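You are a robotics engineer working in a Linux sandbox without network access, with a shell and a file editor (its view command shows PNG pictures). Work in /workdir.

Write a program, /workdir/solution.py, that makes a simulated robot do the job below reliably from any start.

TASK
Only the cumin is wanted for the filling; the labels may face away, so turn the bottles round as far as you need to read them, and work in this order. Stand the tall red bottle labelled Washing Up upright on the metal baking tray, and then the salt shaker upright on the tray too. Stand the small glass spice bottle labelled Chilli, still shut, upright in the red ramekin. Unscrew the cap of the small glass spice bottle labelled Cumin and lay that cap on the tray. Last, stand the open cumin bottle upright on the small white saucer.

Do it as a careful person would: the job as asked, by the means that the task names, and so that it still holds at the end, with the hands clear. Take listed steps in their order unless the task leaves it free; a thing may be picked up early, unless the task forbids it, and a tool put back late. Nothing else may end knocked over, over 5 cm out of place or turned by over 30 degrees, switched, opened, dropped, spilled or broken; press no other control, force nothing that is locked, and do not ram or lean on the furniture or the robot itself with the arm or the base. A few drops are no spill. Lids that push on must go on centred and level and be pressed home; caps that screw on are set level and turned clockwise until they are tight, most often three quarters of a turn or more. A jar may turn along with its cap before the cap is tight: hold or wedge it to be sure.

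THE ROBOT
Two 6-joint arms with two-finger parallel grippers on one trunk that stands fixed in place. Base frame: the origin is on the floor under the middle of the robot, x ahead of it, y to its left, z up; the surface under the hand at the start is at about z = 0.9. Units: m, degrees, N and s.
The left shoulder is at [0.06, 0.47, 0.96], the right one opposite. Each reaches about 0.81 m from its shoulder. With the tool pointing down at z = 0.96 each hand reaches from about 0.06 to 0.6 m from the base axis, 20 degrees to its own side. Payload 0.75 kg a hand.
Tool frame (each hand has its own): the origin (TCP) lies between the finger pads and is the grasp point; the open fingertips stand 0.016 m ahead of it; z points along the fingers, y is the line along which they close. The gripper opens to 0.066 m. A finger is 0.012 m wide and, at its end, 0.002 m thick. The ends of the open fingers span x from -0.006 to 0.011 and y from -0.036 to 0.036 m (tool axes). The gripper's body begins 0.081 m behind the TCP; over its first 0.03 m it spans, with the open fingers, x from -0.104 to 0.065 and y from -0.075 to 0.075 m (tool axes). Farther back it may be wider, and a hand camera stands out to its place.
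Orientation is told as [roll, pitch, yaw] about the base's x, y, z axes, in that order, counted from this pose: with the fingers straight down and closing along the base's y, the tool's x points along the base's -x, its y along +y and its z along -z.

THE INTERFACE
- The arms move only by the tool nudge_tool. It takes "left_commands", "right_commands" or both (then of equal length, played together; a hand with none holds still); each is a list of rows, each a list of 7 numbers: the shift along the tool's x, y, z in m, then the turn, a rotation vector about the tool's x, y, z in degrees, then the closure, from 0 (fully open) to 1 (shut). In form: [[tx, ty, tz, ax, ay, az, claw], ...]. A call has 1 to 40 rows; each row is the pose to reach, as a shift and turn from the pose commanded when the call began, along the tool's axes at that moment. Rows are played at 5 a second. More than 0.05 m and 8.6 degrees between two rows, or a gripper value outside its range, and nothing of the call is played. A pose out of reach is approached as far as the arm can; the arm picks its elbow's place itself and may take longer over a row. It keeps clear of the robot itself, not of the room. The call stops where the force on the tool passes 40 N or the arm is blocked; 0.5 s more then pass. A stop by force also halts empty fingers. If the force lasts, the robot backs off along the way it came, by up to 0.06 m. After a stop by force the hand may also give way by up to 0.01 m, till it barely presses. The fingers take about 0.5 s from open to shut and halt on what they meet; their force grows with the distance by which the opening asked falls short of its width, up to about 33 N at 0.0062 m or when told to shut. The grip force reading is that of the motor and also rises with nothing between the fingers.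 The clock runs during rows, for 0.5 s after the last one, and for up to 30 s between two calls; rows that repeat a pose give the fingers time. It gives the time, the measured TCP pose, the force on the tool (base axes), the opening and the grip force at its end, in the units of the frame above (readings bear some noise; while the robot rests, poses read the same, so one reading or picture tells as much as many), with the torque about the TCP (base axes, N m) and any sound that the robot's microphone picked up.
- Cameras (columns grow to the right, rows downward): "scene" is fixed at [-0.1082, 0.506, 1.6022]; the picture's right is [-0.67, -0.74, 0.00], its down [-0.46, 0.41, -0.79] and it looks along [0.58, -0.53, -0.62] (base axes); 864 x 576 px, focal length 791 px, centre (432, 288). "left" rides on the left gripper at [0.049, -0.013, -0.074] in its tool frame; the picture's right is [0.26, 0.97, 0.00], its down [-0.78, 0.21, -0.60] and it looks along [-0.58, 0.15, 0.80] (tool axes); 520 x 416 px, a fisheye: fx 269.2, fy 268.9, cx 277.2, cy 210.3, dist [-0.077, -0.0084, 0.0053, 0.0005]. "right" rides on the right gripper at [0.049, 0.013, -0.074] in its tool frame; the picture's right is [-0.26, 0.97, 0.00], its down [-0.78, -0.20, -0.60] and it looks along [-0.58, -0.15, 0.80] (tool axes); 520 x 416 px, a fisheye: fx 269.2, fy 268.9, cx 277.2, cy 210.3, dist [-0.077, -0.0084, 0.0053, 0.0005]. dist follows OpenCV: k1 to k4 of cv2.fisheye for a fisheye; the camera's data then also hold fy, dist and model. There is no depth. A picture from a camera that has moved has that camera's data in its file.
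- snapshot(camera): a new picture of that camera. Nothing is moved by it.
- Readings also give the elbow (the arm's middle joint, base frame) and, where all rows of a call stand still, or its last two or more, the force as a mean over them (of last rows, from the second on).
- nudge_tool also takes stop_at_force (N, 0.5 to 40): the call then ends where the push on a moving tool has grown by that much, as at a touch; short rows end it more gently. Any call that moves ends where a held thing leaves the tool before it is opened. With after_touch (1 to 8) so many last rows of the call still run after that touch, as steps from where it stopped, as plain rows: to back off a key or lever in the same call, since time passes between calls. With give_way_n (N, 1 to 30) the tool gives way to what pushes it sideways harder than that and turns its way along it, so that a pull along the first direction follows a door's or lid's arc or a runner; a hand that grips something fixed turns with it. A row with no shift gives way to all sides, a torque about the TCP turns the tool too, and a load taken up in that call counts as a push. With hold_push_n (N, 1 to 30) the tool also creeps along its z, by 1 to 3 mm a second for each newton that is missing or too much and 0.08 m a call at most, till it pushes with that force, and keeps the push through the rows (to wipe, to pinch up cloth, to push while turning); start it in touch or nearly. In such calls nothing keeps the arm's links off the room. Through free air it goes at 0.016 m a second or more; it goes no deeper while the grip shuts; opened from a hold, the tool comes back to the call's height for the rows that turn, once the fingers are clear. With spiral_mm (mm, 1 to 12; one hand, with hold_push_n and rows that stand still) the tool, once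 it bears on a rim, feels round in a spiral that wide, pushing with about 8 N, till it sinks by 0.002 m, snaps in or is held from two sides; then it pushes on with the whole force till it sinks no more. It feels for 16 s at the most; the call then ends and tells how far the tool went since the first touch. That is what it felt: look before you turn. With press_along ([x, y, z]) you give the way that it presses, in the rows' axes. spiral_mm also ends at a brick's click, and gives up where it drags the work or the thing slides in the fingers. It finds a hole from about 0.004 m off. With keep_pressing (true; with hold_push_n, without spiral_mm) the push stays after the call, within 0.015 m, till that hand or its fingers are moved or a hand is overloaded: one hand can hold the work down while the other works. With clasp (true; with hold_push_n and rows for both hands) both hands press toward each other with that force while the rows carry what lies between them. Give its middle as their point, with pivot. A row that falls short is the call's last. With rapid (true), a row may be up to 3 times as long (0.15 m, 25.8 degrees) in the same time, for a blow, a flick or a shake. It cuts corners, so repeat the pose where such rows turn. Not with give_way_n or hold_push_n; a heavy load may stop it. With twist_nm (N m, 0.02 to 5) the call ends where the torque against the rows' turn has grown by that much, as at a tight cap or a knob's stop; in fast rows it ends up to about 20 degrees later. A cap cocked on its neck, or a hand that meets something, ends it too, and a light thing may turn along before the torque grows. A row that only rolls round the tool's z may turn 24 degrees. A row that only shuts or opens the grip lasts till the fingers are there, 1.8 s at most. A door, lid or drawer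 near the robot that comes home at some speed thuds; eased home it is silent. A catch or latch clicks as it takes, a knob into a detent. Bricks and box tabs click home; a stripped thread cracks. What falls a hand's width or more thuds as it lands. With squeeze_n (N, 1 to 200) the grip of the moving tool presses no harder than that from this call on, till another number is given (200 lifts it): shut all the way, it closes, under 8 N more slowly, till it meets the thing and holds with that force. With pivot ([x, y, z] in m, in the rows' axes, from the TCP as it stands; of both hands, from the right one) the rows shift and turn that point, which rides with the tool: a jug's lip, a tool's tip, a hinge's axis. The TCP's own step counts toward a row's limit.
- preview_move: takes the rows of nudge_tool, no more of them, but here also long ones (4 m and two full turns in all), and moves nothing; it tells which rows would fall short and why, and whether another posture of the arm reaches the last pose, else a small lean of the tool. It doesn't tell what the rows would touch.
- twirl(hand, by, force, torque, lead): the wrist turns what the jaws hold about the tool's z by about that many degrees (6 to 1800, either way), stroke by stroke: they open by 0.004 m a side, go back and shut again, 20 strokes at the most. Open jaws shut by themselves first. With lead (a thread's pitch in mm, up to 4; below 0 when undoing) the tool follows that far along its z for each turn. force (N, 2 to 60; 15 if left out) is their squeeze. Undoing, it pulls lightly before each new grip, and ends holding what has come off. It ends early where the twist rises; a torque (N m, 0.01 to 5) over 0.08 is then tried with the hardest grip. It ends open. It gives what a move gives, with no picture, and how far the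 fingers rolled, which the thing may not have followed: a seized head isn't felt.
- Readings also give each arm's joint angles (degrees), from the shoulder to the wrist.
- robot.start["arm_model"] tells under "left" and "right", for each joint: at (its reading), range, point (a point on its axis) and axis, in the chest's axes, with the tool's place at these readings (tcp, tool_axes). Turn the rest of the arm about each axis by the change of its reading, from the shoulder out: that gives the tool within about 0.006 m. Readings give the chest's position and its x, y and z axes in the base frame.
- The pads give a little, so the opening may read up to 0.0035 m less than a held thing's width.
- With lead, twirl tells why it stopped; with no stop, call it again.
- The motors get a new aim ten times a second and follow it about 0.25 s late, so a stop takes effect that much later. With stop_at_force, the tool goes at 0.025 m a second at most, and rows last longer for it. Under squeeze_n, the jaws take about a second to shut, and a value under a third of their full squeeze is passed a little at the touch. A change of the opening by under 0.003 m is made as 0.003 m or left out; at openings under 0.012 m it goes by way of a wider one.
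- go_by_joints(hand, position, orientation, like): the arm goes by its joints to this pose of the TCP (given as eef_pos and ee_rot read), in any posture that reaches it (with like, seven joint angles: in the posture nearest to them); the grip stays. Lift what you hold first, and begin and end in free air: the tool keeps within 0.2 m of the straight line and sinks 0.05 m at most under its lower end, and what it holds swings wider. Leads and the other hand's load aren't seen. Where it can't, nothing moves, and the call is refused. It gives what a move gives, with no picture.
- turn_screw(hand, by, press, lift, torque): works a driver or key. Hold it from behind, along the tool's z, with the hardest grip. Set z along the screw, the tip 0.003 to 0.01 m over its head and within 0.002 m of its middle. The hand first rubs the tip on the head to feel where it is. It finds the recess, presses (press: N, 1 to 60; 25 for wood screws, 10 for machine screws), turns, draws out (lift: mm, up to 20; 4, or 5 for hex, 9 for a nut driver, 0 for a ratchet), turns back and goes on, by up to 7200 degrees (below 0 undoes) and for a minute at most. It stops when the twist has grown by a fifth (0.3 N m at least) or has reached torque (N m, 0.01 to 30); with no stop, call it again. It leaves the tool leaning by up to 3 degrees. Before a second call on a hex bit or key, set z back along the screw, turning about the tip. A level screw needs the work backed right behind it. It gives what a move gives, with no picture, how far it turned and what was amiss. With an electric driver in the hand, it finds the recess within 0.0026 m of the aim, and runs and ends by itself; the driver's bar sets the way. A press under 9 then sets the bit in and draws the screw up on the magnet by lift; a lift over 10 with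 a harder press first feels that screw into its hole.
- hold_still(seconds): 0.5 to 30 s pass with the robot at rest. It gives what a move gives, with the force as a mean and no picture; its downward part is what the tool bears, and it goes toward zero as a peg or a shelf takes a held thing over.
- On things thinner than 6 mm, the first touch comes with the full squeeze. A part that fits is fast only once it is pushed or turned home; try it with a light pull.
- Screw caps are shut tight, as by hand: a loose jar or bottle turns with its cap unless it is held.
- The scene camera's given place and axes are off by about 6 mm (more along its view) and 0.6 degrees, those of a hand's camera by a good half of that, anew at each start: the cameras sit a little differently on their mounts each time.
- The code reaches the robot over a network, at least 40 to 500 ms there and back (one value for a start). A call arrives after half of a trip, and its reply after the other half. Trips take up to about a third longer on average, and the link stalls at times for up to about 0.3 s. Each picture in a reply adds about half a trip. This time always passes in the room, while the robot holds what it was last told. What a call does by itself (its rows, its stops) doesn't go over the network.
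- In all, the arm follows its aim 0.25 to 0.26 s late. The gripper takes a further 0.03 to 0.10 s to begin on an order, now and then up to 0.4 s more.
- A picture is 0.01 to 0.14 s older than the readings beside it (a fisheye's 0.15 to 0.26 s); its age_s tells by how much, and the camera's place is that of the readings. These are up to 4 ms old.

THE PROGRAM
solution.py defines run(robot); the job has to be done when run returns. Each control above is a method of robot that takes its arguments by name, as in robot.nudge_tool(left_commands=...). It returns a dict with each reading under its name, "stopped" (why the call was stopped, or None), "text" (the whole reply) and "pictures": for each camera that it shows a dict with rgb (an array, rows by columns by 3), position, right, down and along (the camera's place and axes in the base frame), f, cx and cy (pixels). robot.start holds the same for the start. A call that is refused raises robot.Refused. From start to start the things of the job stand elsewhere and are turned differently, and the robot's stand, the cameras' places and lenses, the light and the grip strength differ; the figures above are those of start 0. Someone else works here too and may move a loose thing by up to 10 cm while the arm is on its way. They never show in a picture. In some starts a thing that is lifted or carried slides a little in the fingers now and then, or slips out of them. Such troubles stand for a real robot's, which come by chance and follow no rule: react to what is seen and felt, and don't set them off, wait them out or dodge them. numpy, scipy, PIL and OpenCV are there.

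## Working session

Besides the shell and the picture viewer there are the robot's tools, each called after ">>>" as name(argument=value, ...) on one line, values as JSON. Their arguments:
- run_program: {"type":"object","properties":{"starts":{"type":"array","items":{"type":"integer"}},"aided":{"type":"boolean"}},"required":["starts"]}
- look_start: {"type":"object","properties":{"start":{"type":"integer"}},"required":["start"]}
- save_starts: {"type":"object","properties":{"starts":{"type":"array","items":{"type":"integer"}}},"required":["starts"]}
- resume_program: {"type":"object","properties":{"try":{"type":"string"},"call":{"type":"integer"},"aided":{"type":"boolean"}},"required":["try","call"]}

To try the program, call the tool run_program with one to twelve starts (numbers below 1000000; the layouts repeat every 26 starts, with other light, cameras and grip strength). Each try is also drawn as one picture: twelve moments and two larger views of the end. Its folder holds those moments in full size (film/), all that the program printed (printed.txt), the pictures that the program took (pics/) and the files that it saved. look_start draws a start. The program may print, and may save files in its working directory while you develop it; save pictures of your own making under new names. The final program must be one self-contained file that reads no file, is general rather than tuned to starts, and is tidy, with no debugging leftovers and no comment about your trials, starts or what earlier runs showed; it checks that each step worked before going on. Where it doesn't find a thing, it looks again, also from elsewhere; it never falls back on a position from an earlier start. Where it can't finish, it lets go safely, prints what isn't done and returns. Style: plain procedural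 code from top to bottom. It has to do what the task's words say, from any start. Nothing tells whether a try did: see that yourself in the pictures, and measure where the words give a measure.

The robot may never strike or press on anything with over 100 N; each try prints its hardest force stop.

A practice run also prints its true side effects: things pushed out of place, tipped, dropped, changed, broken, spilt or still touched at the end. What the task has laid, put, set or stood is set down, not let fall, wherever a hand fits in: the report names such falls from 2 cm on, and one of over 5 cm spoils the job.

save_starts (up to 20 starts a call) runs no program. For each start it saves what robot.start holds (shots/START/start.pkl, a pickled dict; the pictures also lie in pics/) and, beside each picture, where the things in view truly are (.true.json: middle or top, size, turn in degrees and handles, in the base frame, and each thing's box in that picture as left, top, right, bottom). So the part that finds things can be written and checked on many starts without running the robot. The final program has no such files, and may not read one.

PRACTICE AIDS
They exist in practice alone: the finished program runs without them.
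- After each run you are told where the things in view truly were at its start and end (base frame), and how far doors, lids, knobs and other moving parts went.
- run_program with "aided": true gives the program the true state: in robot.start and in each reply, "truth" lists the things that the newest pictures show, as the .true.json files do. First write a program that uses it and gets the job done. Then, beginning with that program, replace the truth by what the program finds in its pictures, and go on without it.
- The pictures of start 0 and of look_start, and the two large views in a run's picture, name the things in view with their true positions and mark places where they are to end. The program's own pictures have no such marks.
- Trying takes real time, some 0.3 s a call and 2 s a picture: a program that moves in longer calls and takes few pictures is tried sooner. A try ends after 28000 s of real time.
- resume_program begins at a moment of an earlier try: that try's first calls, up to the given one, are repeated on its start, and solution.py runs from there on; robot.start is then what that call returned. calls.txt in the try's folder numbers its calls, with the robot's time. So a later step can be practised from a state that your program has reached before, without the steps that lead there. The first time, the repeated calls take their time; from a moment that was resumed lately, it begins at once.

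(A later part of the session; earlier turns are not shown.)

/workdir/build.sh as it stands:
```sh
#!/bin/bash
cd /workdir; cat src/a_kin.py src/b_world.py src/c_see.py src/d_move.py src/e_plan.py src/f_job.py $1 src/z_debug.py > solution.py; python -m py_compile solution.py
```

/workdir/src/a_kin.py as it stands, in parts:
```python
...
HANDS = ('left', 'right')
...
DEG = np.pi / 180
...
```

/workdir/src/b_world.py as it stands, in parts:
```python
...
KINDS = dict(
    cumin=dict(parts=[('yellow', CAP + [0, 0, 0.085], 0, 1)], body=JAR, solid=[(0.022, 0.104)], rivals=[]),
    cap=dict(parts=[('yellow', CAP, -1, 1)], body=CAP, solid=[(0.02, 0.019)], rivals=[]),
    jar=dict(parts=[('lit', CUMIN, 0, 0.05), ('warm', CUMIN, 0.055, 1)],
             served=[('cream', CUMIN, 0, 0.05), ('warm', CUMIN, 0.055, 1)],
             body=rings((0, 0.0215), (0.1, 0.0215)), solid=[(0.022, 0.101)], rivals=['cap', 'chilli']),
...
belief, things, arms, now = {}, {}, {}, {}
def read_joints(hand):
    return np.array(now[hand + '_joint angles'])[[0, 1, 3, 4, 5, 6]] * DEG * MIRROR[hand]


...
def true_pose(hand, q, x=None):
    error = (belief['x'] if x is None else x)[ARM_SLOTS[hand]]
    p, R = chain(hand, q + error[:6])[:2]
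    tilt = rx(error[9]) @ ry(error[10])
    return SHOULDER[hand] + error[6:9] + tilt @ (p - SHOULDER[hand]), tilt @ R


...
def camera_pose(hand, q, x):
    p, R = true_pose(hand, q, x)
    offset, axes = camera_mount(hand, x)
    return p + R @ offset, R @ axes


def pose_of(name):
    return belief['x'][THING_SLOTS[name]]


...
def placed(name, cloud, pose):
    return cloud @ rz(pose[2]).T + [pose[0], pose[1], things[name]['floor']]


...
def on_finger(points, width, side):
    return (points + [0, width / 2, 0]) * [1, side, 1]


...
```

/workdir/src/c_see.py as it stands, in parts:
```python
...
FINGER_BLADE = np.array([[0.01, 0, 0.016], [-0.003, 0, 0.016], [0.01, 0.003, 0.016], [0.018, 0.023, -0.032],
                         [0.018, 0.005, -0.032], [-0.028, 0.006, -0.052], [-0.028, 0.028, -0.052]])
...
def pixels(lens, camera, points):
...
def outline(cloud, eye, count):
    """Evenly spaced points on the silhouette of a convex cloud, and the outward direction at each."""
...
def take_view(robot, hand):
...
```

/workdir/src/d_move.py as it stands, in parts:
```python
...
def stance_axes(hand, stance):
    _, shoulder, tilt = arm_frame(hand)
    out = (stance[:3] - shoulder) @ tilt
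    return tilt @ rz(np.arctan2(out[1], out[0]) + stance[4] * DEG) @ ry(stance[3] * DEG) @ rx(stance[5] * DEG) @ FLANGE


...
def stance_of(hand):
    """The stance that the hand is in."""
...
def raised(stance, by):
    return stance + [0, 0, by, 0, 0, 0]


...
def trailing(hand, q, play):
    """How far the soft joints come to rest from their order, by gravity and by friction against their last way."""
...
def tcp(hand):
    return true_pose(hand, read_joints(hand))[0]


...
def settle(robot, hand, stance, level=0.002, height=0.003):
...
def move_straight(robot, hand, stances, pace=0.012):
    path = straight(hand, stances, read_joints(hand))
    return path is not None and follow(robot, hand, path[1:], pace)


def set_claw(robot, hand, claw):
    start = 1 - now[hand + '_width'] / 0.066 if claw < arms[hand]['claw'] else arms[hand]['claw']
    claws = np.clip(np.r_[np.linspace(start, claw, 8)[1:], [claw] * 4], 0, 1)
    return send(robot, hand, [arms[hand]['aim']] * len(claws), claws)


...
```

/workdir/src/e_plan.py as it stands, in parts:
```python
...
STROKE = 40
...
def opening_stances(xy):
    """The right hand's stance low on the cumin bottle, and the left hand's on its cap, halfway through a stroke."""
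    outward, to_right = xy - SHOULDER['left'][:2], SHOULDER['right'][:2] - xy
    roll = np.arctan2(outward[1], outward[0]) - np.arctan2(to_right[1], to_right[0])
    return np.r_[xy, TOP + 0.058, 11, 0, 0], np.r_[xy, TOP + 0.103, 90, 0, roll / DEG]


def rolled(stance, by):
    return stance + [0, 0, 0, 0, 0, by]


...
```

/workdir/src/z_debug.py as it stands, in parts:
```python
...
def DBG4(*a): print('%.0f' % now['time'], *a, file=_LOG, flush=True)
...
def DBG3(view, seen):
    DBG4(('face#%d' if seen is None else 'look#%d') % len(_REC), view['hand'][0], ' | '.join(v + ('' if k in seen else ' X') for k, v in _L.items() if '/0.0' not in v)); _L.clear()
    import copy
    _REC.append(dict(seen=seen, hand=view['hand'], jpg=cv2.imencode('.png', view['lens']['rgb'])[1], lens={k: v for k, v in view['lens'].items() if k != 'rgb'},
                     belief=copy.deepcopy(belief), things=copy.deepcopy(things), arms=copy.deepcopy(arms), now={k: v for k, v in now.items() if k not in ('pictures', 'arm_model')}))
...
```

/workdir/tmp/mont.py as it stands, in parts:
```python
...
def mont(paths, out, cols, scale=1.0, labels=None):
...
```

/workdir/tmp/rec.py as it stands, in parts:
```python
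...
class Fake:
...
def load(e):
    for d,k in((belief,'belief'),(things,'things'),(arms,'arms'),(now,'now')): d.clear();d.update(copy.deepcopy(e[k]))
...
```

```bash
cd /workdir && cat mkres.py; cat tmp/rec.py; cat tmp/err.py; python tmp/err.py 014
```

```text
# python mkres.py run_dir look_index extra.py : build a solution that resumes from that look with function go(robot) of extra.py
import sys,pickle,base64,zlib,glob,os
d=glob.glob('runs/*'+sys.argv[1])[-1];e=pickle.load(open(d+'/rec.pkl','rb'))[int(sys.argv[2])]
st={k:e[k] for k in('belief','things','arms','now')}
call=[l.split()[0] for l in open(d+'/calls.txt') if 'snapshot' in l and abs(float(l.split()[1])-e['now']['time'])<0.3]
open('tmp/res.py','w').write('''
import pickle, base64, zlib
def run(robot):
    st = pickle.loads(zlib.decompress(base64.b64decode(%r)))
    for d, k in ((belief, 'belief'), (things, 'things'), (arms, 'arms'), (now, 'now')): d.update(st[k])
    go(robot)
'''%base64.b64encode(zlib.compress(pickle.dumps(st)))+open(sys.argv[3]).read())
os.system('./build.sh tmp/res.py');print(d,'call',call)
# python tmp/rec.py run_dir idx idx ... : re-run look on recorded pictures, draw overlay
import sys,glob,pickle,time,copy; sys.path.insert(0,'/workdir/tmp')
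from mont import mont
exec(''.join(open('/workdir/src/'+f).read() for f in('a_kin.py','b_world.py','c_see.py','d_move.py','e_plan.py')))
np.set_printoptions(suppress=True,linewidth=200,precision=3)
L={}
def DBG(name,view,near,vis,score,pose): L[name]='%s %.2f/%.1f'%(name[:3],near,vis)+(' G%.2f'%score if score!=near else '')
def DBG2(name,view,s,n): L[name]+=' s%.0f n%d'%(s,n)
def DBG5(name, score, vis, pose): L[name] = L.get(name, name[:3]) + ' G%.2f/%.1f(%.2f,%.2f)' % (score, vis, *pose[:2])
def DBG3(view,seen): view_seen[:]=seen or []
view_seen=[]
def DBG4(*a): print(*a)
class Fake:
    def hold_still(s,**k): return s.e['now']
    def snapshot(s,camera): return dict(pictures={camera:dict(s.e['lens'],rgb=cv2.imdecode(s.e['jpg'],1))})
def load(e):
    for d,k in((belief,'belief'),(things,'things'),(arms,'arms'),(now,'now')): d.clear();d.update(copy.deepcopy(e[k]))
def draw(view,z=1.5,lines=True):
    im=cv2.resize(np.uint8(np.clip(view['rgb'],0,255))[...,::-1],None,fx=z,fy=z);im=im.copy();m=cv2.resize(np.uint8(view['blind']),None,fx=z,fy=z)>0
    if not lines: return im
    im[m,0]=np.maximum(im[m,0],90)
    cam=camera_pose(view['hand'],view['q'],belief['x'])
    for n in KINDS:
        if things[n]['known'] and not is_held(n):
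            for c,cl,_,_ in KINDS[n]['parts']:
                cv2.polylines(im,[np.int32((pixels(view['lens'],cam,outline(placed(n,cl,pose_of(n)),cam[0],60)[0])*z+.25)*16)],True,(0,255,0) if n in view_seen else (255,0,255),1,cv2.LINE_AA,4)
    return im
if __name__=='__main__':
    ims=[];lab=[];redo=False;lines=True
    for a in sys.argv[1:]:
        if a=='redo': redo=True;continue
        if a=='raw': lines=False;continue
        if not a.isdigit(): D=pickle.load(open(glob.glob('/workdir/runs/*'+a+'/rec.pkl')[-1],'rb'));continue
        e=D[int(a)];R=Fake();R.e=e;load(e)
        if redo:
            L.clear();look(R,e['hand']);v=take_view(R,e['hand']);print(a,' | '.join(L.values()))
        else: v=take_view(R,e['hand']);view_seen[:]=e.get('seen') or []
        ims.append(draw(v,lines=lines));lab.append(a)
    n=len(ims);mont(ims,'/workdir/tmp/a.png',2 if n<5 else 3,(1 if n<3 else .85) if n<5 else .6,lab)
import sys; sys.path.insert(0,'/workdir/tmp')
from rec import *
for d in sorted(sum([glob.glob('/workdir/runs/%s*'%a) for a in sys.argv[1:]],[])):
    D=pickle.load(open(d+'/rec.pkl','rb'));load(D[-1]);x=belief['x']
    print(d[-6:],*[np.round(np.r_[x[ARM_SLOTS[h]][:6]/DEG,x[ARM_SLOTS[h]][6:9]*1e3,x[ARM_SLOTS[h]][11:14]*1e3],1) for h in HANDS])
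195501 [-0.4 -0.2  0.3  1.4 -0.  -0.6  2.7 -1.5 -2.   2.3 -0.6 -1.2] [ 0.4 -0.2  0.5 -1.3 -1.4 -0.2 -0.5  0.8 -3.3 -1.2  0.8  0.6]
269858 [ 0.4  0.   0.1 -1.7 -0.7  2.3 -0.9 -1.7 -0.3 -2.1 -0.9  5.6] [ 0.2 -0.   0.2 -1.7  0.7  2.9  2.   1.4 -3.1 -2.6  0.4  0.5]
422759 [ 0.7 -0.5  1.  -0.1 -1.7  1.7 -6.5 -0.5 -1.5 -2.2  0.3 -5.6] [-1.4 -0.3  0.6  6.2 -0.1  2.5  7.5 -2.1 -1.2 -5.1 -3.4  6.2]
426969 [-1.  -0.4  0.5  2.6  0.1 -0.5  2.4 -0.6 -3.7  1.9  0.1 -1.8] [-0.5  0.   0.1  1.5 -0.5  0.1 -1.4  1.2 -4.  -4.5 -0.3  4.6]
437848 [ 1.6 -0.2 -0.3 -3.7 -1.5 -3.5  0.7 -0.6 -2.1  0.8 -0.1 -4.1] [-0.1 -0.4  0.3  1.1 -3.9  0.8 -0.1 -0.7 -2.5 -5.9  2.1 -3.5]
t52019 [-0.1 -0.7  0.8  4.1  0.2 -0.5 -1.9 -3.3 -2.  -0.9  2.4 -1.8] [-0.2 -0.6 -0.5  3.  -0.9  1.5  4.6 -0.7 -3.9 -5.9  1.8  4.3]
613509 [ 0.8 -0.1  0.3 -0.7  1.5  1.3  0.3 -1.5 -2.9 -0.6 -0.1  0.1] [ 0.6  0.   0.6 -1.1 -0.4 -0.6  1.4  0.6 -1.7  0.3  2.4 -3.4]
636099 [-1.2 -0.4  0.6  3.3 -1.5 -2.  -3.1 -0.6 -2.1 -1.5  3.3 -0.2] [ 0.3  0.1  0.9 -1.5  1.4 -0.2  5.1  2.  -3.3  2.7  0.9  0.2]
796011 [ 0.5 -0.5  0.4 -1.1  1.   1.2  0.7 -2.3 -4.3 -3.8 -0.9  8.9] [ 0.5 -0.1  0.5 -1.1 -0.4  0.7 -0.5 -0.2  1.  -3.1 -3.3  1. ]
801857 [-1.6 -0.4 -0.2  3.6  0.8 -1.6  4.2 -2.7 -4.4 -1.2 -0.4 -3. ] [ 1.5  0.   0.3 -5.5  0.1 -3.4 -1.   4.9 -2.5 -1.7 -0.2  3.9]
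905751 [ 0.3 -1.6  0.9  1.5 -0.6 -0.3  2.1 -4.8  1.1 -0.5 -0.2  2.5] [ 0.2 -0.4  0.8  0.8 -0.2  1.3 10.9 -2.5 -0.4  1.5  1.9 -4. ]
t90950 [-0.4 -0.1  0.3  3.1  0.4  0.4 -3.2 -2.5 -0.9 -5.4  3.7  4. ] [ 0.7 -0.3  0.  -0.9  0.4  2.4  3.7  3.7 -4.  -1.5 -1.4  6.2]
```

```bash
cd /workdir && cat > tmp/x1.py <<'E'
def st(tag):
    DBG4(tag, 'L', np.round(tcp('left')*1e3,1), np.round(stance_of('left')[3:],1), 'R', np.round(tcp('right')*1e3,1), 'w', now['left_width'], now['right_width'], 'F', now['left_ft_force'], now['right_ft_force'], 'T', now['left_ft_torque'])
def pic(robot, tag):
    for h in HANDS:
        v = take_view(robot, h); DBG3(v, None)
def go(robot):
    top = opening_stances(pose_of('cumin')[:2])[1]
    hover = raised(top, 0.05)
    set_claw(robot, 'left', 0.15)
    settle(robot, 'left', hover); st('hover')
    move_straight(robot, 'left', [hover, top]); st('top'); pic(robot, 'top')
    first, last = rolled(top, STROKE), rolled(top, -STROKE)
    for stroke in range(4):
        move_straight(robot, 'left', [last if stroke else top, first], 0.03); st('back')
        settle(robot, 'left', first); st('settled'); pic(robot, '')
        set_claw(robot, 'left', 1); st('shut'); pic(robot, '')
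        ok = move_straight(robot, 'left', [first, last], 0.025); st('turned'); pic(robot, '')
        if not ok: break
        set_claw(robot, 'left', 0.24); st('open')
E
python mkres.py 014_start905751 36 tmp/x1.py
```

```text
runs/014_start905751 call ['156']
```

>>> resume_program(try="014_start905751", call=156)

```text
start 905751: the program ran to its end; ended at 467 s after 87 calls; force stops 0; side effects: spice jar is still touched; picture: runs/015_start905751/film.png
truly, at the start (base frame, m): washing-up liquid middle [0.373, 0.327, 1.012], turned -57.0 degrees; baking tray middle [0.71, 0.23, 0.909], turned -90.0 degrees; salt shaker middle [0.43, 0.21, 0.944], turned 90.0 degrees; spice jar middle [0.521, 0.055, 0.95], turned 121.0 degrees; ramekin middle [0.63, -0.05, 0.923], turned -90.0 degrees; spice jar middle [0.395, 0.116, 0.95], turned -178.0 degrees; saucer middle [0.48, -0.11, 0.91], turned -90.0 degrees; lid middle [0.395, 0.116, 0.994], turned -178.0 degrees; lid middle [0.521, 0.055, 0.994], turned 121.0 degrees
truly, at the end (base frame, m): washing-up liquid middle [0.696, 0.269, 1.016], turned -52.0 degrees; baking tray middle [0.71, 0.23, 0.909], turned -90.0 degrees; salt shaker middle [0.615, 0.147, 0.948], turned 94.0 degrees; spice jar middle [0.632, -0.047, 0.958], turned 109.0 degrees; ramekin middle [0.63, -0.05, 0.923], turned -90.0 degrees; spice jar middle [0.388, 0.111, 0.95], turned -157.0 degrees; saucer middle [0.48, -0.11, 0.91], turned -90.0 degrees; lid middle [0.388, 0.111, 0.997], turned 107.0 degrees; lid middle [0.632, -0.047, 1.002], turned 109.0 degrees
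truly, parts that move: top left chest drawer slides from 0 (shut) to 475 (open) mm: 0 at the start, 0 to 0 on the way, 0 at the end; cooker oven dial turns from 0 (shut) to 260 (open) degrees: 0 at the start, 0 to 0 on the way, 0 at the end; second left chest drawer slides from 0 (shut) to 475 (open) mm: 0 at the start, 0 to 0 on the way, 0 at the end
```

```bash
cd /workdir && cat runs/015_start905751/log.txt | cut -c1-250 | grep -v face; python tmp/rec.py raw 015_start905751 0 1 2 3 4 5 6 7 8 9 10 11
```

```text
325 settled left 1 [ 0.1 -0.3  0.4]
325 hover L [ 397.1  116.9 1053.4] [89.9  0.  73.3] R [399.5 114.7 955.9] w 0.0559 0.0396 F [19.7, -20.0, 8.8] [-0.7, -2.9, 4.5] T [0.21, 0.29, -0.04]
328 top L [ 397.1  117.7 1003.6] [89.9  0.  73.6] R [399.5 114.7 955.9] w 0.0559 0.0396 F [10.9, -11.5, 2.8] [-0.7, -1.9, 4.4] T [0.05, 0.18, 0.06]
335 back L [ 403.3  122.4 1002.7] [ 90.    0.  113.2] R [399.5 114.7 955.9] w 0.0555 0.0396 F [-0.8, 5.8, 1.9] [-0.9, -2.7, 4.4] T [0.13, -0.13, 0.12]
348 settled left 7 [-1.5 -1.3  1. ]
348 settled L [ 395.5  115.9 1004. ] [ 90.1   0.  113.4] R [400.7 114.1 955.9] w 0.0551 0.0396 F [-4.5, 1.1, 10.3] [0.7, 2.0, 1.9] T [-0.22, 0.01, -0.09]
354 shut L [397.9 118.  999.9] [ 90.4   0.  113.4] R [400.7 114.1 955.9] w 0.0392 0.0396 F [8.5, -9.4, 16.4] [0.3, 1.2, 2.6] T [0.34, 0.25, -0.08]
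362 turned L [ 396.3  116.  1005.2] [89.7  0.  33.9] R [396.3 116.5 956.7] w 0.0377 0.0392 F [0.9, 0.2, -8.6] [-1.5, 0.8, 3.6] T [-0.3, -0.16, -0.12]
369 open L [ 396.1  116.3 1006.5] [89.7  0.  33.6] R [397.3 115.8 956.4] w 0.05 0.0392 F [1.2, -1.1, -6.6] [0.3, 0.5, 3.6] T [-0.18, -0.21, -0.02]
374 back L [ 401.2  119.7 1003.6] [ 89.5   0.  113.3] R [397.3 115.8 956.4] w 0.05 0.0392 F [0.8, 4.3, 1.9] [-0.4, 1.0, 4.9] T [0.06, -0.21, 0.16]
378 settled left 2 [1.1 1.3 0.8]
378 settled L [ 398.1  118.5 1003.8] [ 90.    0.  113.5] R [397.4 115.8 956.4] w 0.0496 0.0392 F [-6.6, 15.4, -2.1] [-1.4, 0.0, 4.2] T [-0.29, -0.23, 0.12]
384 shut L [ 394.5  116.4 1002.6] [ 90.5   0.  113.6] R [398.4 115.2 956.4] w 0.0374 0.0392 F [-1.6, 7.3, 4.5] [-1.6, -2.3, 4.4] T [0.14, -0.15, 0.14]
392 turned L [ 393.9  113.9 1003.9] [89.6  0.  33.9] R [396.1 116.5 956.4] w 0.0374 0.0377 F [12.0, -13.4, 4.3] [-1.5, 0.6, 4.0] T [0.34, 0.08, -0.1]
400 open L [ 394.8  114.7 1003.4] [89.6  0.  34. ] R [396.2 116.4 956.4] w 0.0511 0.0377 F [-5.8, 7.2, -4.5] [-1.5, -0.1, 4.1] T [-0.23, -0.31, 0.01]
405 back L [ 402.7  121.7 1002.9] [ 90.1   0.  113.2] R [396.2 116.4 956.4] w 0.0511 0.0377 F [6.9, 1.7, 7.2] [-2.3, -0.1, 3.9] T [0.13, 0.16, 0.18]
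408 settled left 2 [0.6 0.7 2.3]
408 settled L [ 397.6  117.9 1005.3] [ 89.6   0.  113.2] R [396.  116.1 955.6] w 0.0507 0.0377 F [3.7, 3.6, 7.4] [-2.8, -1.2, 4.4] T [-0.34, -0.18, 0.13]
414 shut L [ 392.3  114.6 1003. ] [ 90.2   0.  113.2] R [396.1 116.2 955.9] w 0.0374 0.0377 F [3.4, 0.8, 8.7] [-3.1, -1.3, 3.8] T [0.08, -0.01, 0.02]
423 turned L [ 394.5  114.5 1004.5] [90.   0.  34.1] R [397.1 115.6 955.9] w 0.0374 0.0377 F [4.9, -4.0, 13.6] [-1.7, -1.9, 3.9] T [0.42, 0.43, -0.11]
430 open L [ 395.   114.5 1004. ] [89.9  0.  34.2] R [397.1 115.5 955.6] w 0.05 0.0377 F [3.4, -2.7, 2.8] [-1.1, -0.7, 3.6] T [0.23, 0.23, 0.02]
435 back L [ 402.5  120.8 1003. ] [ 89.7   0.  113.3] R [396.  116.1 955.6] w 0.05 0.0377 F [1.9, 5.5, 2.9] [-2.0, -1.3, 3.3] T [-0.01, -0.1, 0.14]
445 settled left 5 [ 0.8  1.  -0.2]
445 settled L [ 397.7  118.2 1002.8] [ 90.    0.  113.4] R [397.3 115.5 955.9] w 0.0488 0.0377 F [13.7, 0.1, 12.4] [-3.1, -4.3, 4.6] T [0.37, 0.0, 0.21]
451 shut L [ 392.3  112.8 1003. ] [ 89.8   0.  114.3] R [397.3 115.4 956.8] w 0.0374 0.0377 F [5.2, 5.2, 6.3] [-4.1, -4.7, 4.8] T [0.19, 0.08, -0.1]
460 turned L [ 394.5  111.9 1005.4] [89.7  0.  34. ] R [396.1 116.1 956.8] w 0.037 0.0377 F [-3.7, 5.7, 2.9] [-2.4, -2.7, 5.2] T [0.0, -0.23, -0.1]
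466 open L [ 394.8  112.2 1004.4] [89.7  0.  34.1] R [397.1 115.5 955.6] w 0.0511 0.0377 F [7.6, -8.3, 7.8] [-0.9, -0.2, 4.0] T [0.25, 0.37, -0.05]
466 cpu 1.8771161199999997
```

View /workdir/tmp/a.png

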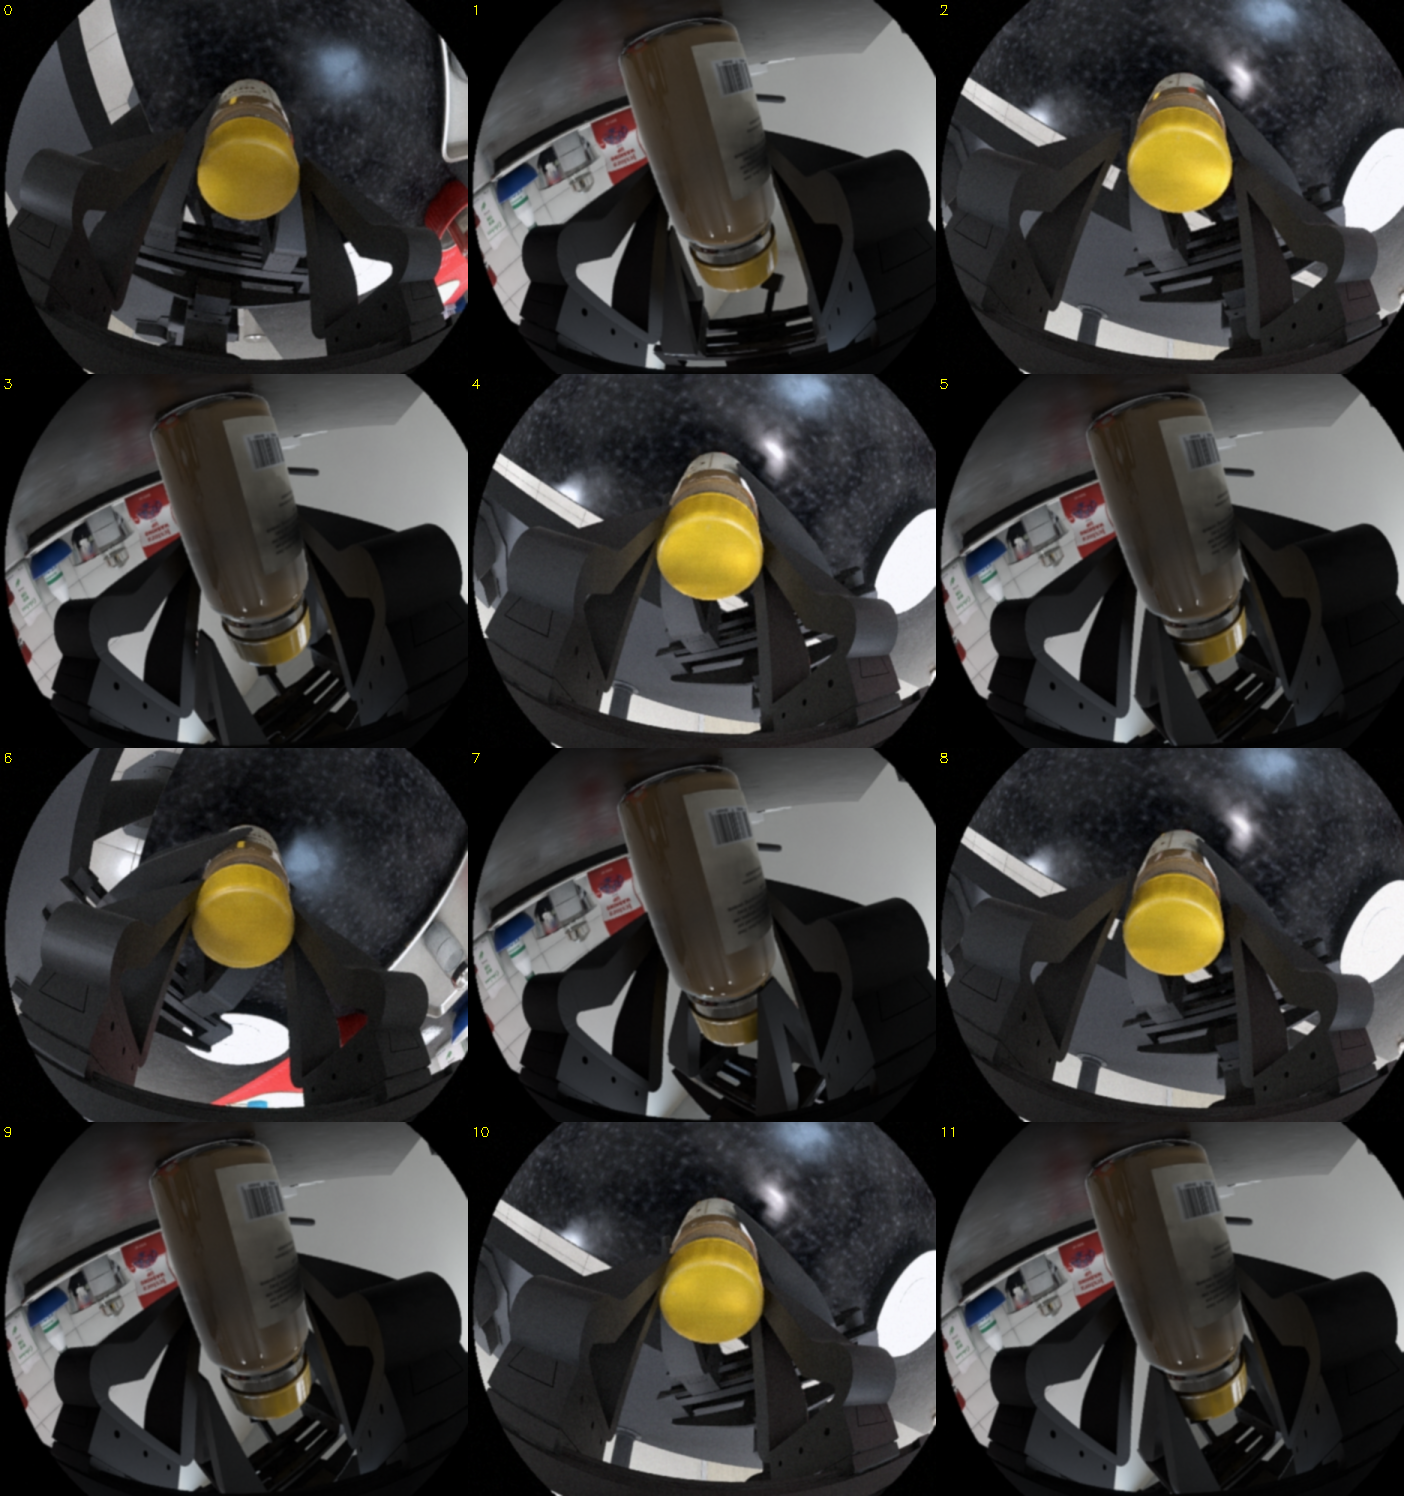

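```bash
cd /workdir && python - <<'E'
import sys; sys.path.insert(0,'/workdir/tmp')
from rec import *
D=pickle.load(open('runs/015_start905751/rec.pkl','rb'))
for i,e in enumerate(D[::2]):
    load(e);q=read_joints('left');a=arms['left']
    print(i,np.round(q/DEG,2),'ord-q',np.round((a['order']-q)/DEG,2),'play',np.round(a['play'],1),'bias',np.round(a['bias']/DEG,2),'trail',np.round(trailing('left',q,a['play'])/DEG,2))
E
grep -h "settled left" runs/014*/log.txt | awk '{print $4}' | sort | uniq -c; for d in runs/014* runs/013*; do echo -n "$d: "; awk '/holding/{f=1} f&&/settled left/{printf "%s ",$4} f&&/pull/{printf "P%s ",$4} /way/{f=0}' $d/log.txt; echo; done
```

```text
0 [-46.2  26.8  64.5  -1.4  90.   73.9] ord-q [-0.04 -2.31  0.03 -0.07 -0.13  0.05] play [-1.  -0.9  1.   1.  -1.   0.8] bias [-0.   -0.07  0.08 -0.08 -0.05  0.11] trail [ 0.13  2.58 -0.21  0.09  0.25 -0.15]
1 [-46.4  27.1  64.1  -1.6  90.4 113.7] ord-q [ 0.47  0.09  0.46  0.28 -0.5  -0.2 ] play [ 1.  1.  1.  1. -1. -1.] bias [ 0.59 -0.07  0.08 -0.08 -0.05 -0.11] trail [-0.07  0.42 -0.22  0.08  0.21  0.2 ]
2 [-46.1  27.4  64.4  -1.4  90.  113.7] ord-q [ 0.17 -0.21  0.16  0.08 -0.1  -0.2 ] play [ 1.  1.  1.  1. -1. -1.] bias [ 0.59 -0.07  0.08 -0.08 -0.05 -0.11] trail [-0.07  0.42 -0.22  0.08  0.21  0.2 ]
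3 [-46.4  26.9  64.2  -1.4  90.1  34.2] ord-q [-0.05 -2.49 -0.33 -0.26  0.04 -0.4 ] play [ 0.3 -1.  -0.4 -0.6  0.  -1. ] bias [ 0.59 -0.07  0.08 -0.08 -0.05 -0.01] trail [0.   2.73 0.39 0.18 0.03 0.2 ]
4 [-46.1  27.   64.2  -1.5  90.3 113.8] ord-q [-1.06 -0.16 -0.33 -0.79  0.17  0.3 ] play [-1.   1.  -0.5 -1.   1.  -0.1] bias [ 0.59 -0.07  0.08 -0.08 -0.06 -0.16] trail [ 0.13  0.42  0.39  0.28 -0.27  0.02]
5 [-46.4  27.2  64.1  -1.7  90.6 114. ] ord-q [-0.76 -0.36 -0.23 -0.59 -0.13  0.1 ] play [-1.   1.  -0.5 -1.   1.  -0.1] bias [ 0.59 -0.07  0.08 -0.08 -0.06 -0.16] trail [ 0.13  0.42  0.39  0.29 -0.27  0.02]
6 [-46.7  26.8  64.6  -1.6  89.7  34.3] ord-q [-0.01 -1.71 -0.07 -0.12  0.13 -0.45] play [ 0.9 -0.4  1.   0.2 -1.  -1. ] bias [ 0.59 -0.07  0.08 -0.08 -0.06 -0.04] trail [-0.06  2.03 -0.2   0.1   0.28  0.2 ]
7 [-46.2  26.7  64.6  -1.4  90.  113.5] ord-q [-0.89  0.04 -0.04 -0.97  0.42  0.38] play [-1.   1.   1.  -1.   0.9 -1. ] bias [ 0.66 -0.07  0.08  0.1  -0.03 -0.2 ] trail [ 0.13  0.42 -0.22  0.28 -0.25  0.2 ]
8 [-46.7  26.9  64.6  -1.8  90.2 113.7] ord-q [-0.39 -0.16 -0.04 -0.57  0.22  0.18] play [-1.   1.   1.  -1.   0.9 -1. ] bias [ 0.66 -0.07  0.08  0.1  -0.03 -0.2 ] trail [ 0.13  0.42 -0.22  0.29 -0.25  0.2 ]
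9 [-46.6  27.1  64.   -1.6  90.3  34.5] ord-q [-0.12 -0.23 -0.37 -0.14 -0.24 -0.61] play [ 1.   1.  -1.   0.9 -0.  -1. ] bias [ 0.51 -0.07  0.08  0.1  -0.03 -0.01] trail [-0.07  0.43  0.63  0.04  0.05  0.2 ]
10 [-46.1  26.9  64.5  -1.4  90.  113.7] ord-q [-1.91 -0.54 -0.19 -1.69 -0.14  1.01] play [-1.   0.6  0.4 -1.  -1.   1. ] bias [ 0.91 -0.07  0.08  0.1  -0.03 -0.16] trail [ 0.13  0.86  0.02  0.28  0.21 -0.2 ]
11 [-46.8  26.9  64.6  -1.9  89.8 114.8] ord-q [-1.21 -0.54 -0.29 -1.19  0.06 -0.09] play [-1.   0.6  0.4 -1.  -1.   1. ] bias [ 0.91 -0.07  0.08  0.1  -0.03 -0.16] trail [ 0.13  0.86  0.02  0.29  0.21 -0.2 ]
12 [-46.8  27.3  63.5  -1.6  90.4  34.4] ord-q [-0.24 -0.45  0.1  -0.2  -0.04 -0.55] play [ 1.  1. -1.  1.  1. -1.] bias [ 0.73 -0.07  0.08  0.1  -0.03 -0.01] trail [-0.07  0.43  0.64  0.02 -0.19  0.2 ]
    154 0
     37 1
      6 2
      1 3
      1 5
      2 7
runs/014_start195501: 0 0 0 0 P0.8 1 P8.8 
runs/014_start269858: 1 0 0 0 P0.8 0 P10.7 
runs/014_start422759: 0 2 0 0 P-1.1 0 P14.3 
runs/014_start426969: 0 0 0 1 P0.6 2 P12.0 
runs/014_start437848: 0 1 0 0 P-0.8 0 P9.3 
runs/014_start52019: 0 0 0 0 P-1.0 0 P9.0 
runs/014_start613509: 0 0 1 1 P0.6 0 P9.4 
runs/014_start636099: 1 0 0 0 P0.4 0 P8.3 
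runs/014_start796011: 0 0 0 0 P-1.1 0 P7.6 
runs/014_start801857: 0 0 0 0 P1.3 0 P9.4 
runs/014_start905751: 1 1 1 7 1 7 1 0 1 3 P8.3 
runs/014_start90950: 1 0 0 0 P0.3 2 P10.5 
runs/013_start105: 0 0 1 1 P0.5 0 P9.7 
runs/013_start118: 0 1 0 0 P0.1 1 P9.9 
runs/013_start122: 1 0 0 1 P0.3 1 P10.6 
runs/013_start123: 0 0 0 0 P0.9 2 P7.3 
runs/013_start125: 1 0 0 0 P0.4 0 P9.4 
runs/013_start126: 1 0 0 2 P0.5 2 P10.8 
runs/013_start136: 1 0 0 2 P-0.3 0 P6.5 
runs/013_start140: 1 0 0 1 P-1.3 0 P10.3 
runs/013_start142: 1 0 1 1 P0.4 1 P8.7 
runs/013_start146: 0 1 0 1 P-0.1 1 P9.1 
runs/013_start148: 2 0 0 1 P-0.7 1 P8.7 
runs/013_start154: 1 1 0 0 P-1.0 0 P11.5 
```

```bash
cd /workdir && cat > tmp/fing.py <<'E'
import sys; sys.path.insert(0,'/workdir/tmp')
from rec import *
D=pickle.load(open(glob.glob('runs/*'+sys.argv[1]+'/rec.pkl')[-1],'rb'))
ims=[]
for i in map(int,sys.argv[2:]):
    e=D[i];load(e);R=Fake();R.e=e;v=take_view(R,e['hand']);z=3
    im=np.uint8(255*np.clip(cv2.imdecode(e['jpg'],1)/255.,0,1)**.55)[...,::-1];im=cv2.resize(im,None,fx=z,fy=z,interpolation=cv2.INTER_CUBIC).copy()
    cam=camera_pose(v['hand'],v['q'],belief['x']);p,Rm=true_pose('left',read_joints('left'))
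    def poly(cl,c): cv2.polylines(im,[np.int32((pixels(v['lens'],cam,outline(cl,cam[0],80)[0])*z+1)*16)],True,c,1,cv2.LINE_AA,4)
    for s in(-1,1): poly(p+on_finger(FINGER_BLADE,now['left_width'],s)@Rm.T,(0,255,0))
    poly(placed('cumin',KINDS['cumin']['parts'][0][1],pose_of('cumin')),(255,0,255))
    ims.append(im[150*z:416*z,150*z:400*z] if v['hand']=='right' else im[60*z:326*z,150*z:400*z])
mont(ims,'/workdir/tmp/a.png',3,.7,sys.argv[2:])
E
python tmp/fing.py 015_start905751 1 3 7 0 2 6
```

```text
(no output)
```

View /workdir/tmp/a.png

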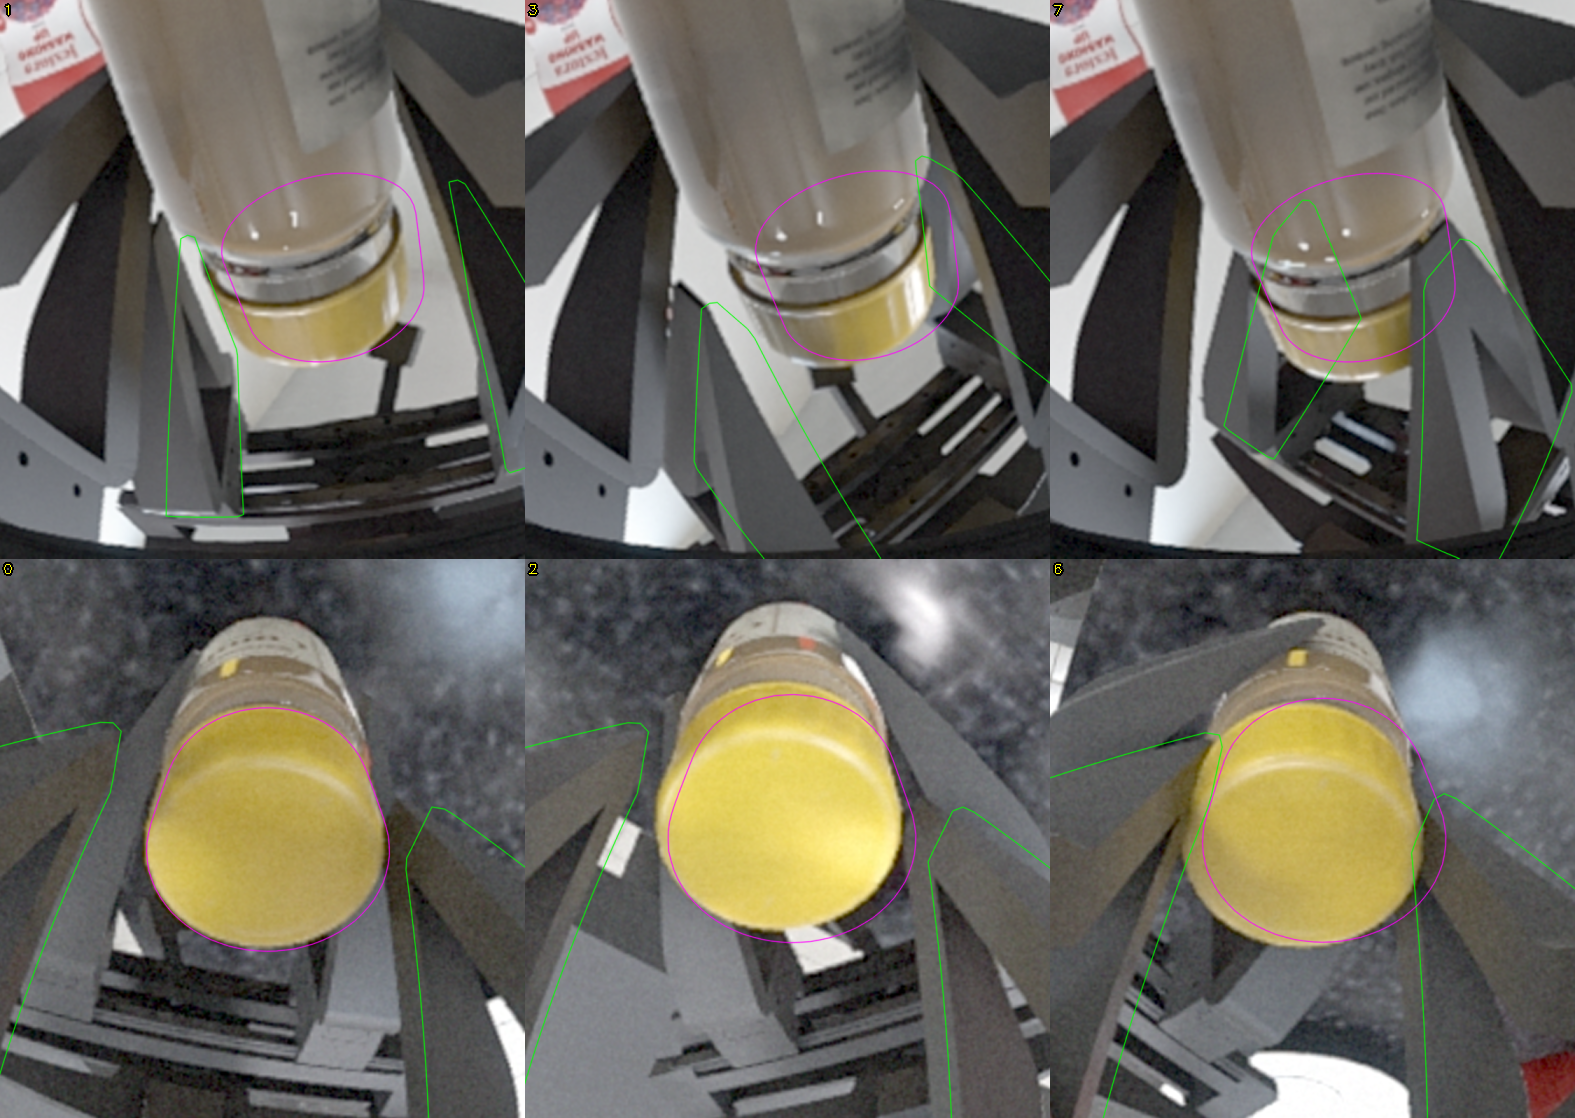

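```bash
cd /workdir && cat > tmp/two.py <<'E'
import sys; sys.path.insert(0,'/workdir/tmp')
from rec import *
D=pickle.load(open('runs/015_start905751/rec.pkl','rb'));load(D[0])
def prism(corners, inner, outer):
    corners = np.c_[corners, np.broadcast_to(inner, len(corners)), np.broadcast_to(outer, len(corners))]
    rim = np.concatenate([np.linspace(a, b, int(np.linalg.norm(b - a) / 0.002) + 1, endpoint=False) for a, b in zip(corners, np.roll(corners, -1, 0))])
    return np.array([[x, y, z] for x, z, a, b in rim for y in np.linspace(a, b, int((b - a) / 0.002) + 2)])
F = prism([(-0.003, 0.016), (0.01, 0.016), (0.018, -0.032), (0.028, -0.055), (0.018, -0.08), (-0.025, -0.08),(-0.031, -0.055)], [0, 0, 0.005, 0.006, 0.006, 0.006, 0.006], [0.003, 0.003, 0.023, 0.03, 0.03, 0.03, 0.03])
def parts(w): return dict(f1=on_finger(F,w,1),f2=on_finger(F,w,-1),rail=prism([(0.02, -0.08), (0.02, -0.103), (-0.026, -0.103), (-0.026, -0.08)], -0.077, 0.077),
 cam=prism([(0.044, -0.087), (0.057, -0.078), (0.066, -0.09), (0.053, -0.1)], -0.024, 0.024),back=prism([(-0.06, -0.118), (-0.104, -0.097), (-0.114, -0.119), (-0.073, -0.139)], -0.021, 0.021),
 body=prism([(0.02, -0.11), (0.03, -0.23), (-0.037, -0.23), (-0.035, -0.11)], -0.03, 0.03))
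hold,top=opening_stances(pose_of('cumin')[:2])
for by in range(-60,61,20):
    Rr=stance_axes('right',hold);Rl=stance_axes('left',rolled(top,by));out=[]
    for a,A in parts(.05).items():
        for b,B in parts(.04).items():
            out.append((round(cKDTree(top[:3]+A@Rl.T).query(hold[:3]+B@Rr.T)[0].min()*1e3,1),a,b))
    print(by,sorted(out)[:4])
E
python tmp/two.py; ls dev tmp | head -100 | tr '\n' ' '
```

```text
-60 [(np.float64(0.6), 'rail', 'back'), (np.float64(5.5), 'f2', 'f1'), (np.float64(14.2), 'f2', 'back'), (np.float64(27.4), 'f1', 'f2')]
-40 [(np.float64(6.2), 'f2', 'f1'), (np.float64(19.2), 'rail', 'back'), (np.float64(20.2), 'f2', 'back'), (np.float64(23.3), 'f1', 'f2')]
-20 [(np.float64(9.2), 'f2', 'f1'), (np.float64(9.5), 'back', 'back'), (np.float64(18.9), 'f1', 'f2'), (np.float64(36.8), 'f2', 'back')]
0 [(np.float64(10.0), 'back', 'back'), (np.float64(14.2), 'f1', 'f2'), (np.float64(14.3), 'f2', 'f1'), (np.float64(48.1), 'f1', 'back')]
20 [(np.float64(9.1), 'f1', 'f2'), (np.float64(9.7), 'back', 'back'), (np.float64(19.0), 'f2', 'f1'), (np.float64(35.5), 'f1', 'back')]
40 [(np.float64(6.4), 'f1', 'f2'), (np.float64(17.3), 'rail', 'back'), (np.float64(19.2), 'f1', 'back'), (np.float64(23.4), 'f2', 'f1')]
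60 [(np.float64(1.0), 'rail', 'back'), (np.float64(5.6), 'f1', 'f2'), (np.float64(14.1), 'f1', 'back'), (np.float64(27.5), 'f2', 'f1')]
dev: exp1.py exp2.py exp3.py kin.py  tmp: a.png b.png c.png cam.py ch.py crop.py d1.py d2.py d3.py d4.py d5.py d6.py dbg.py edge.py err.py fing.py fitarm.py fitarm2.py fitarm3.py fric.py g1.py geo.py go1.py goal.py layouts.py mont.py moved.py off.py plan.py plan2.py plot.py rec.py redo.py res.py saltexp.py sfm.py sm.py thing.py two.py views.pkl x1.py 
```

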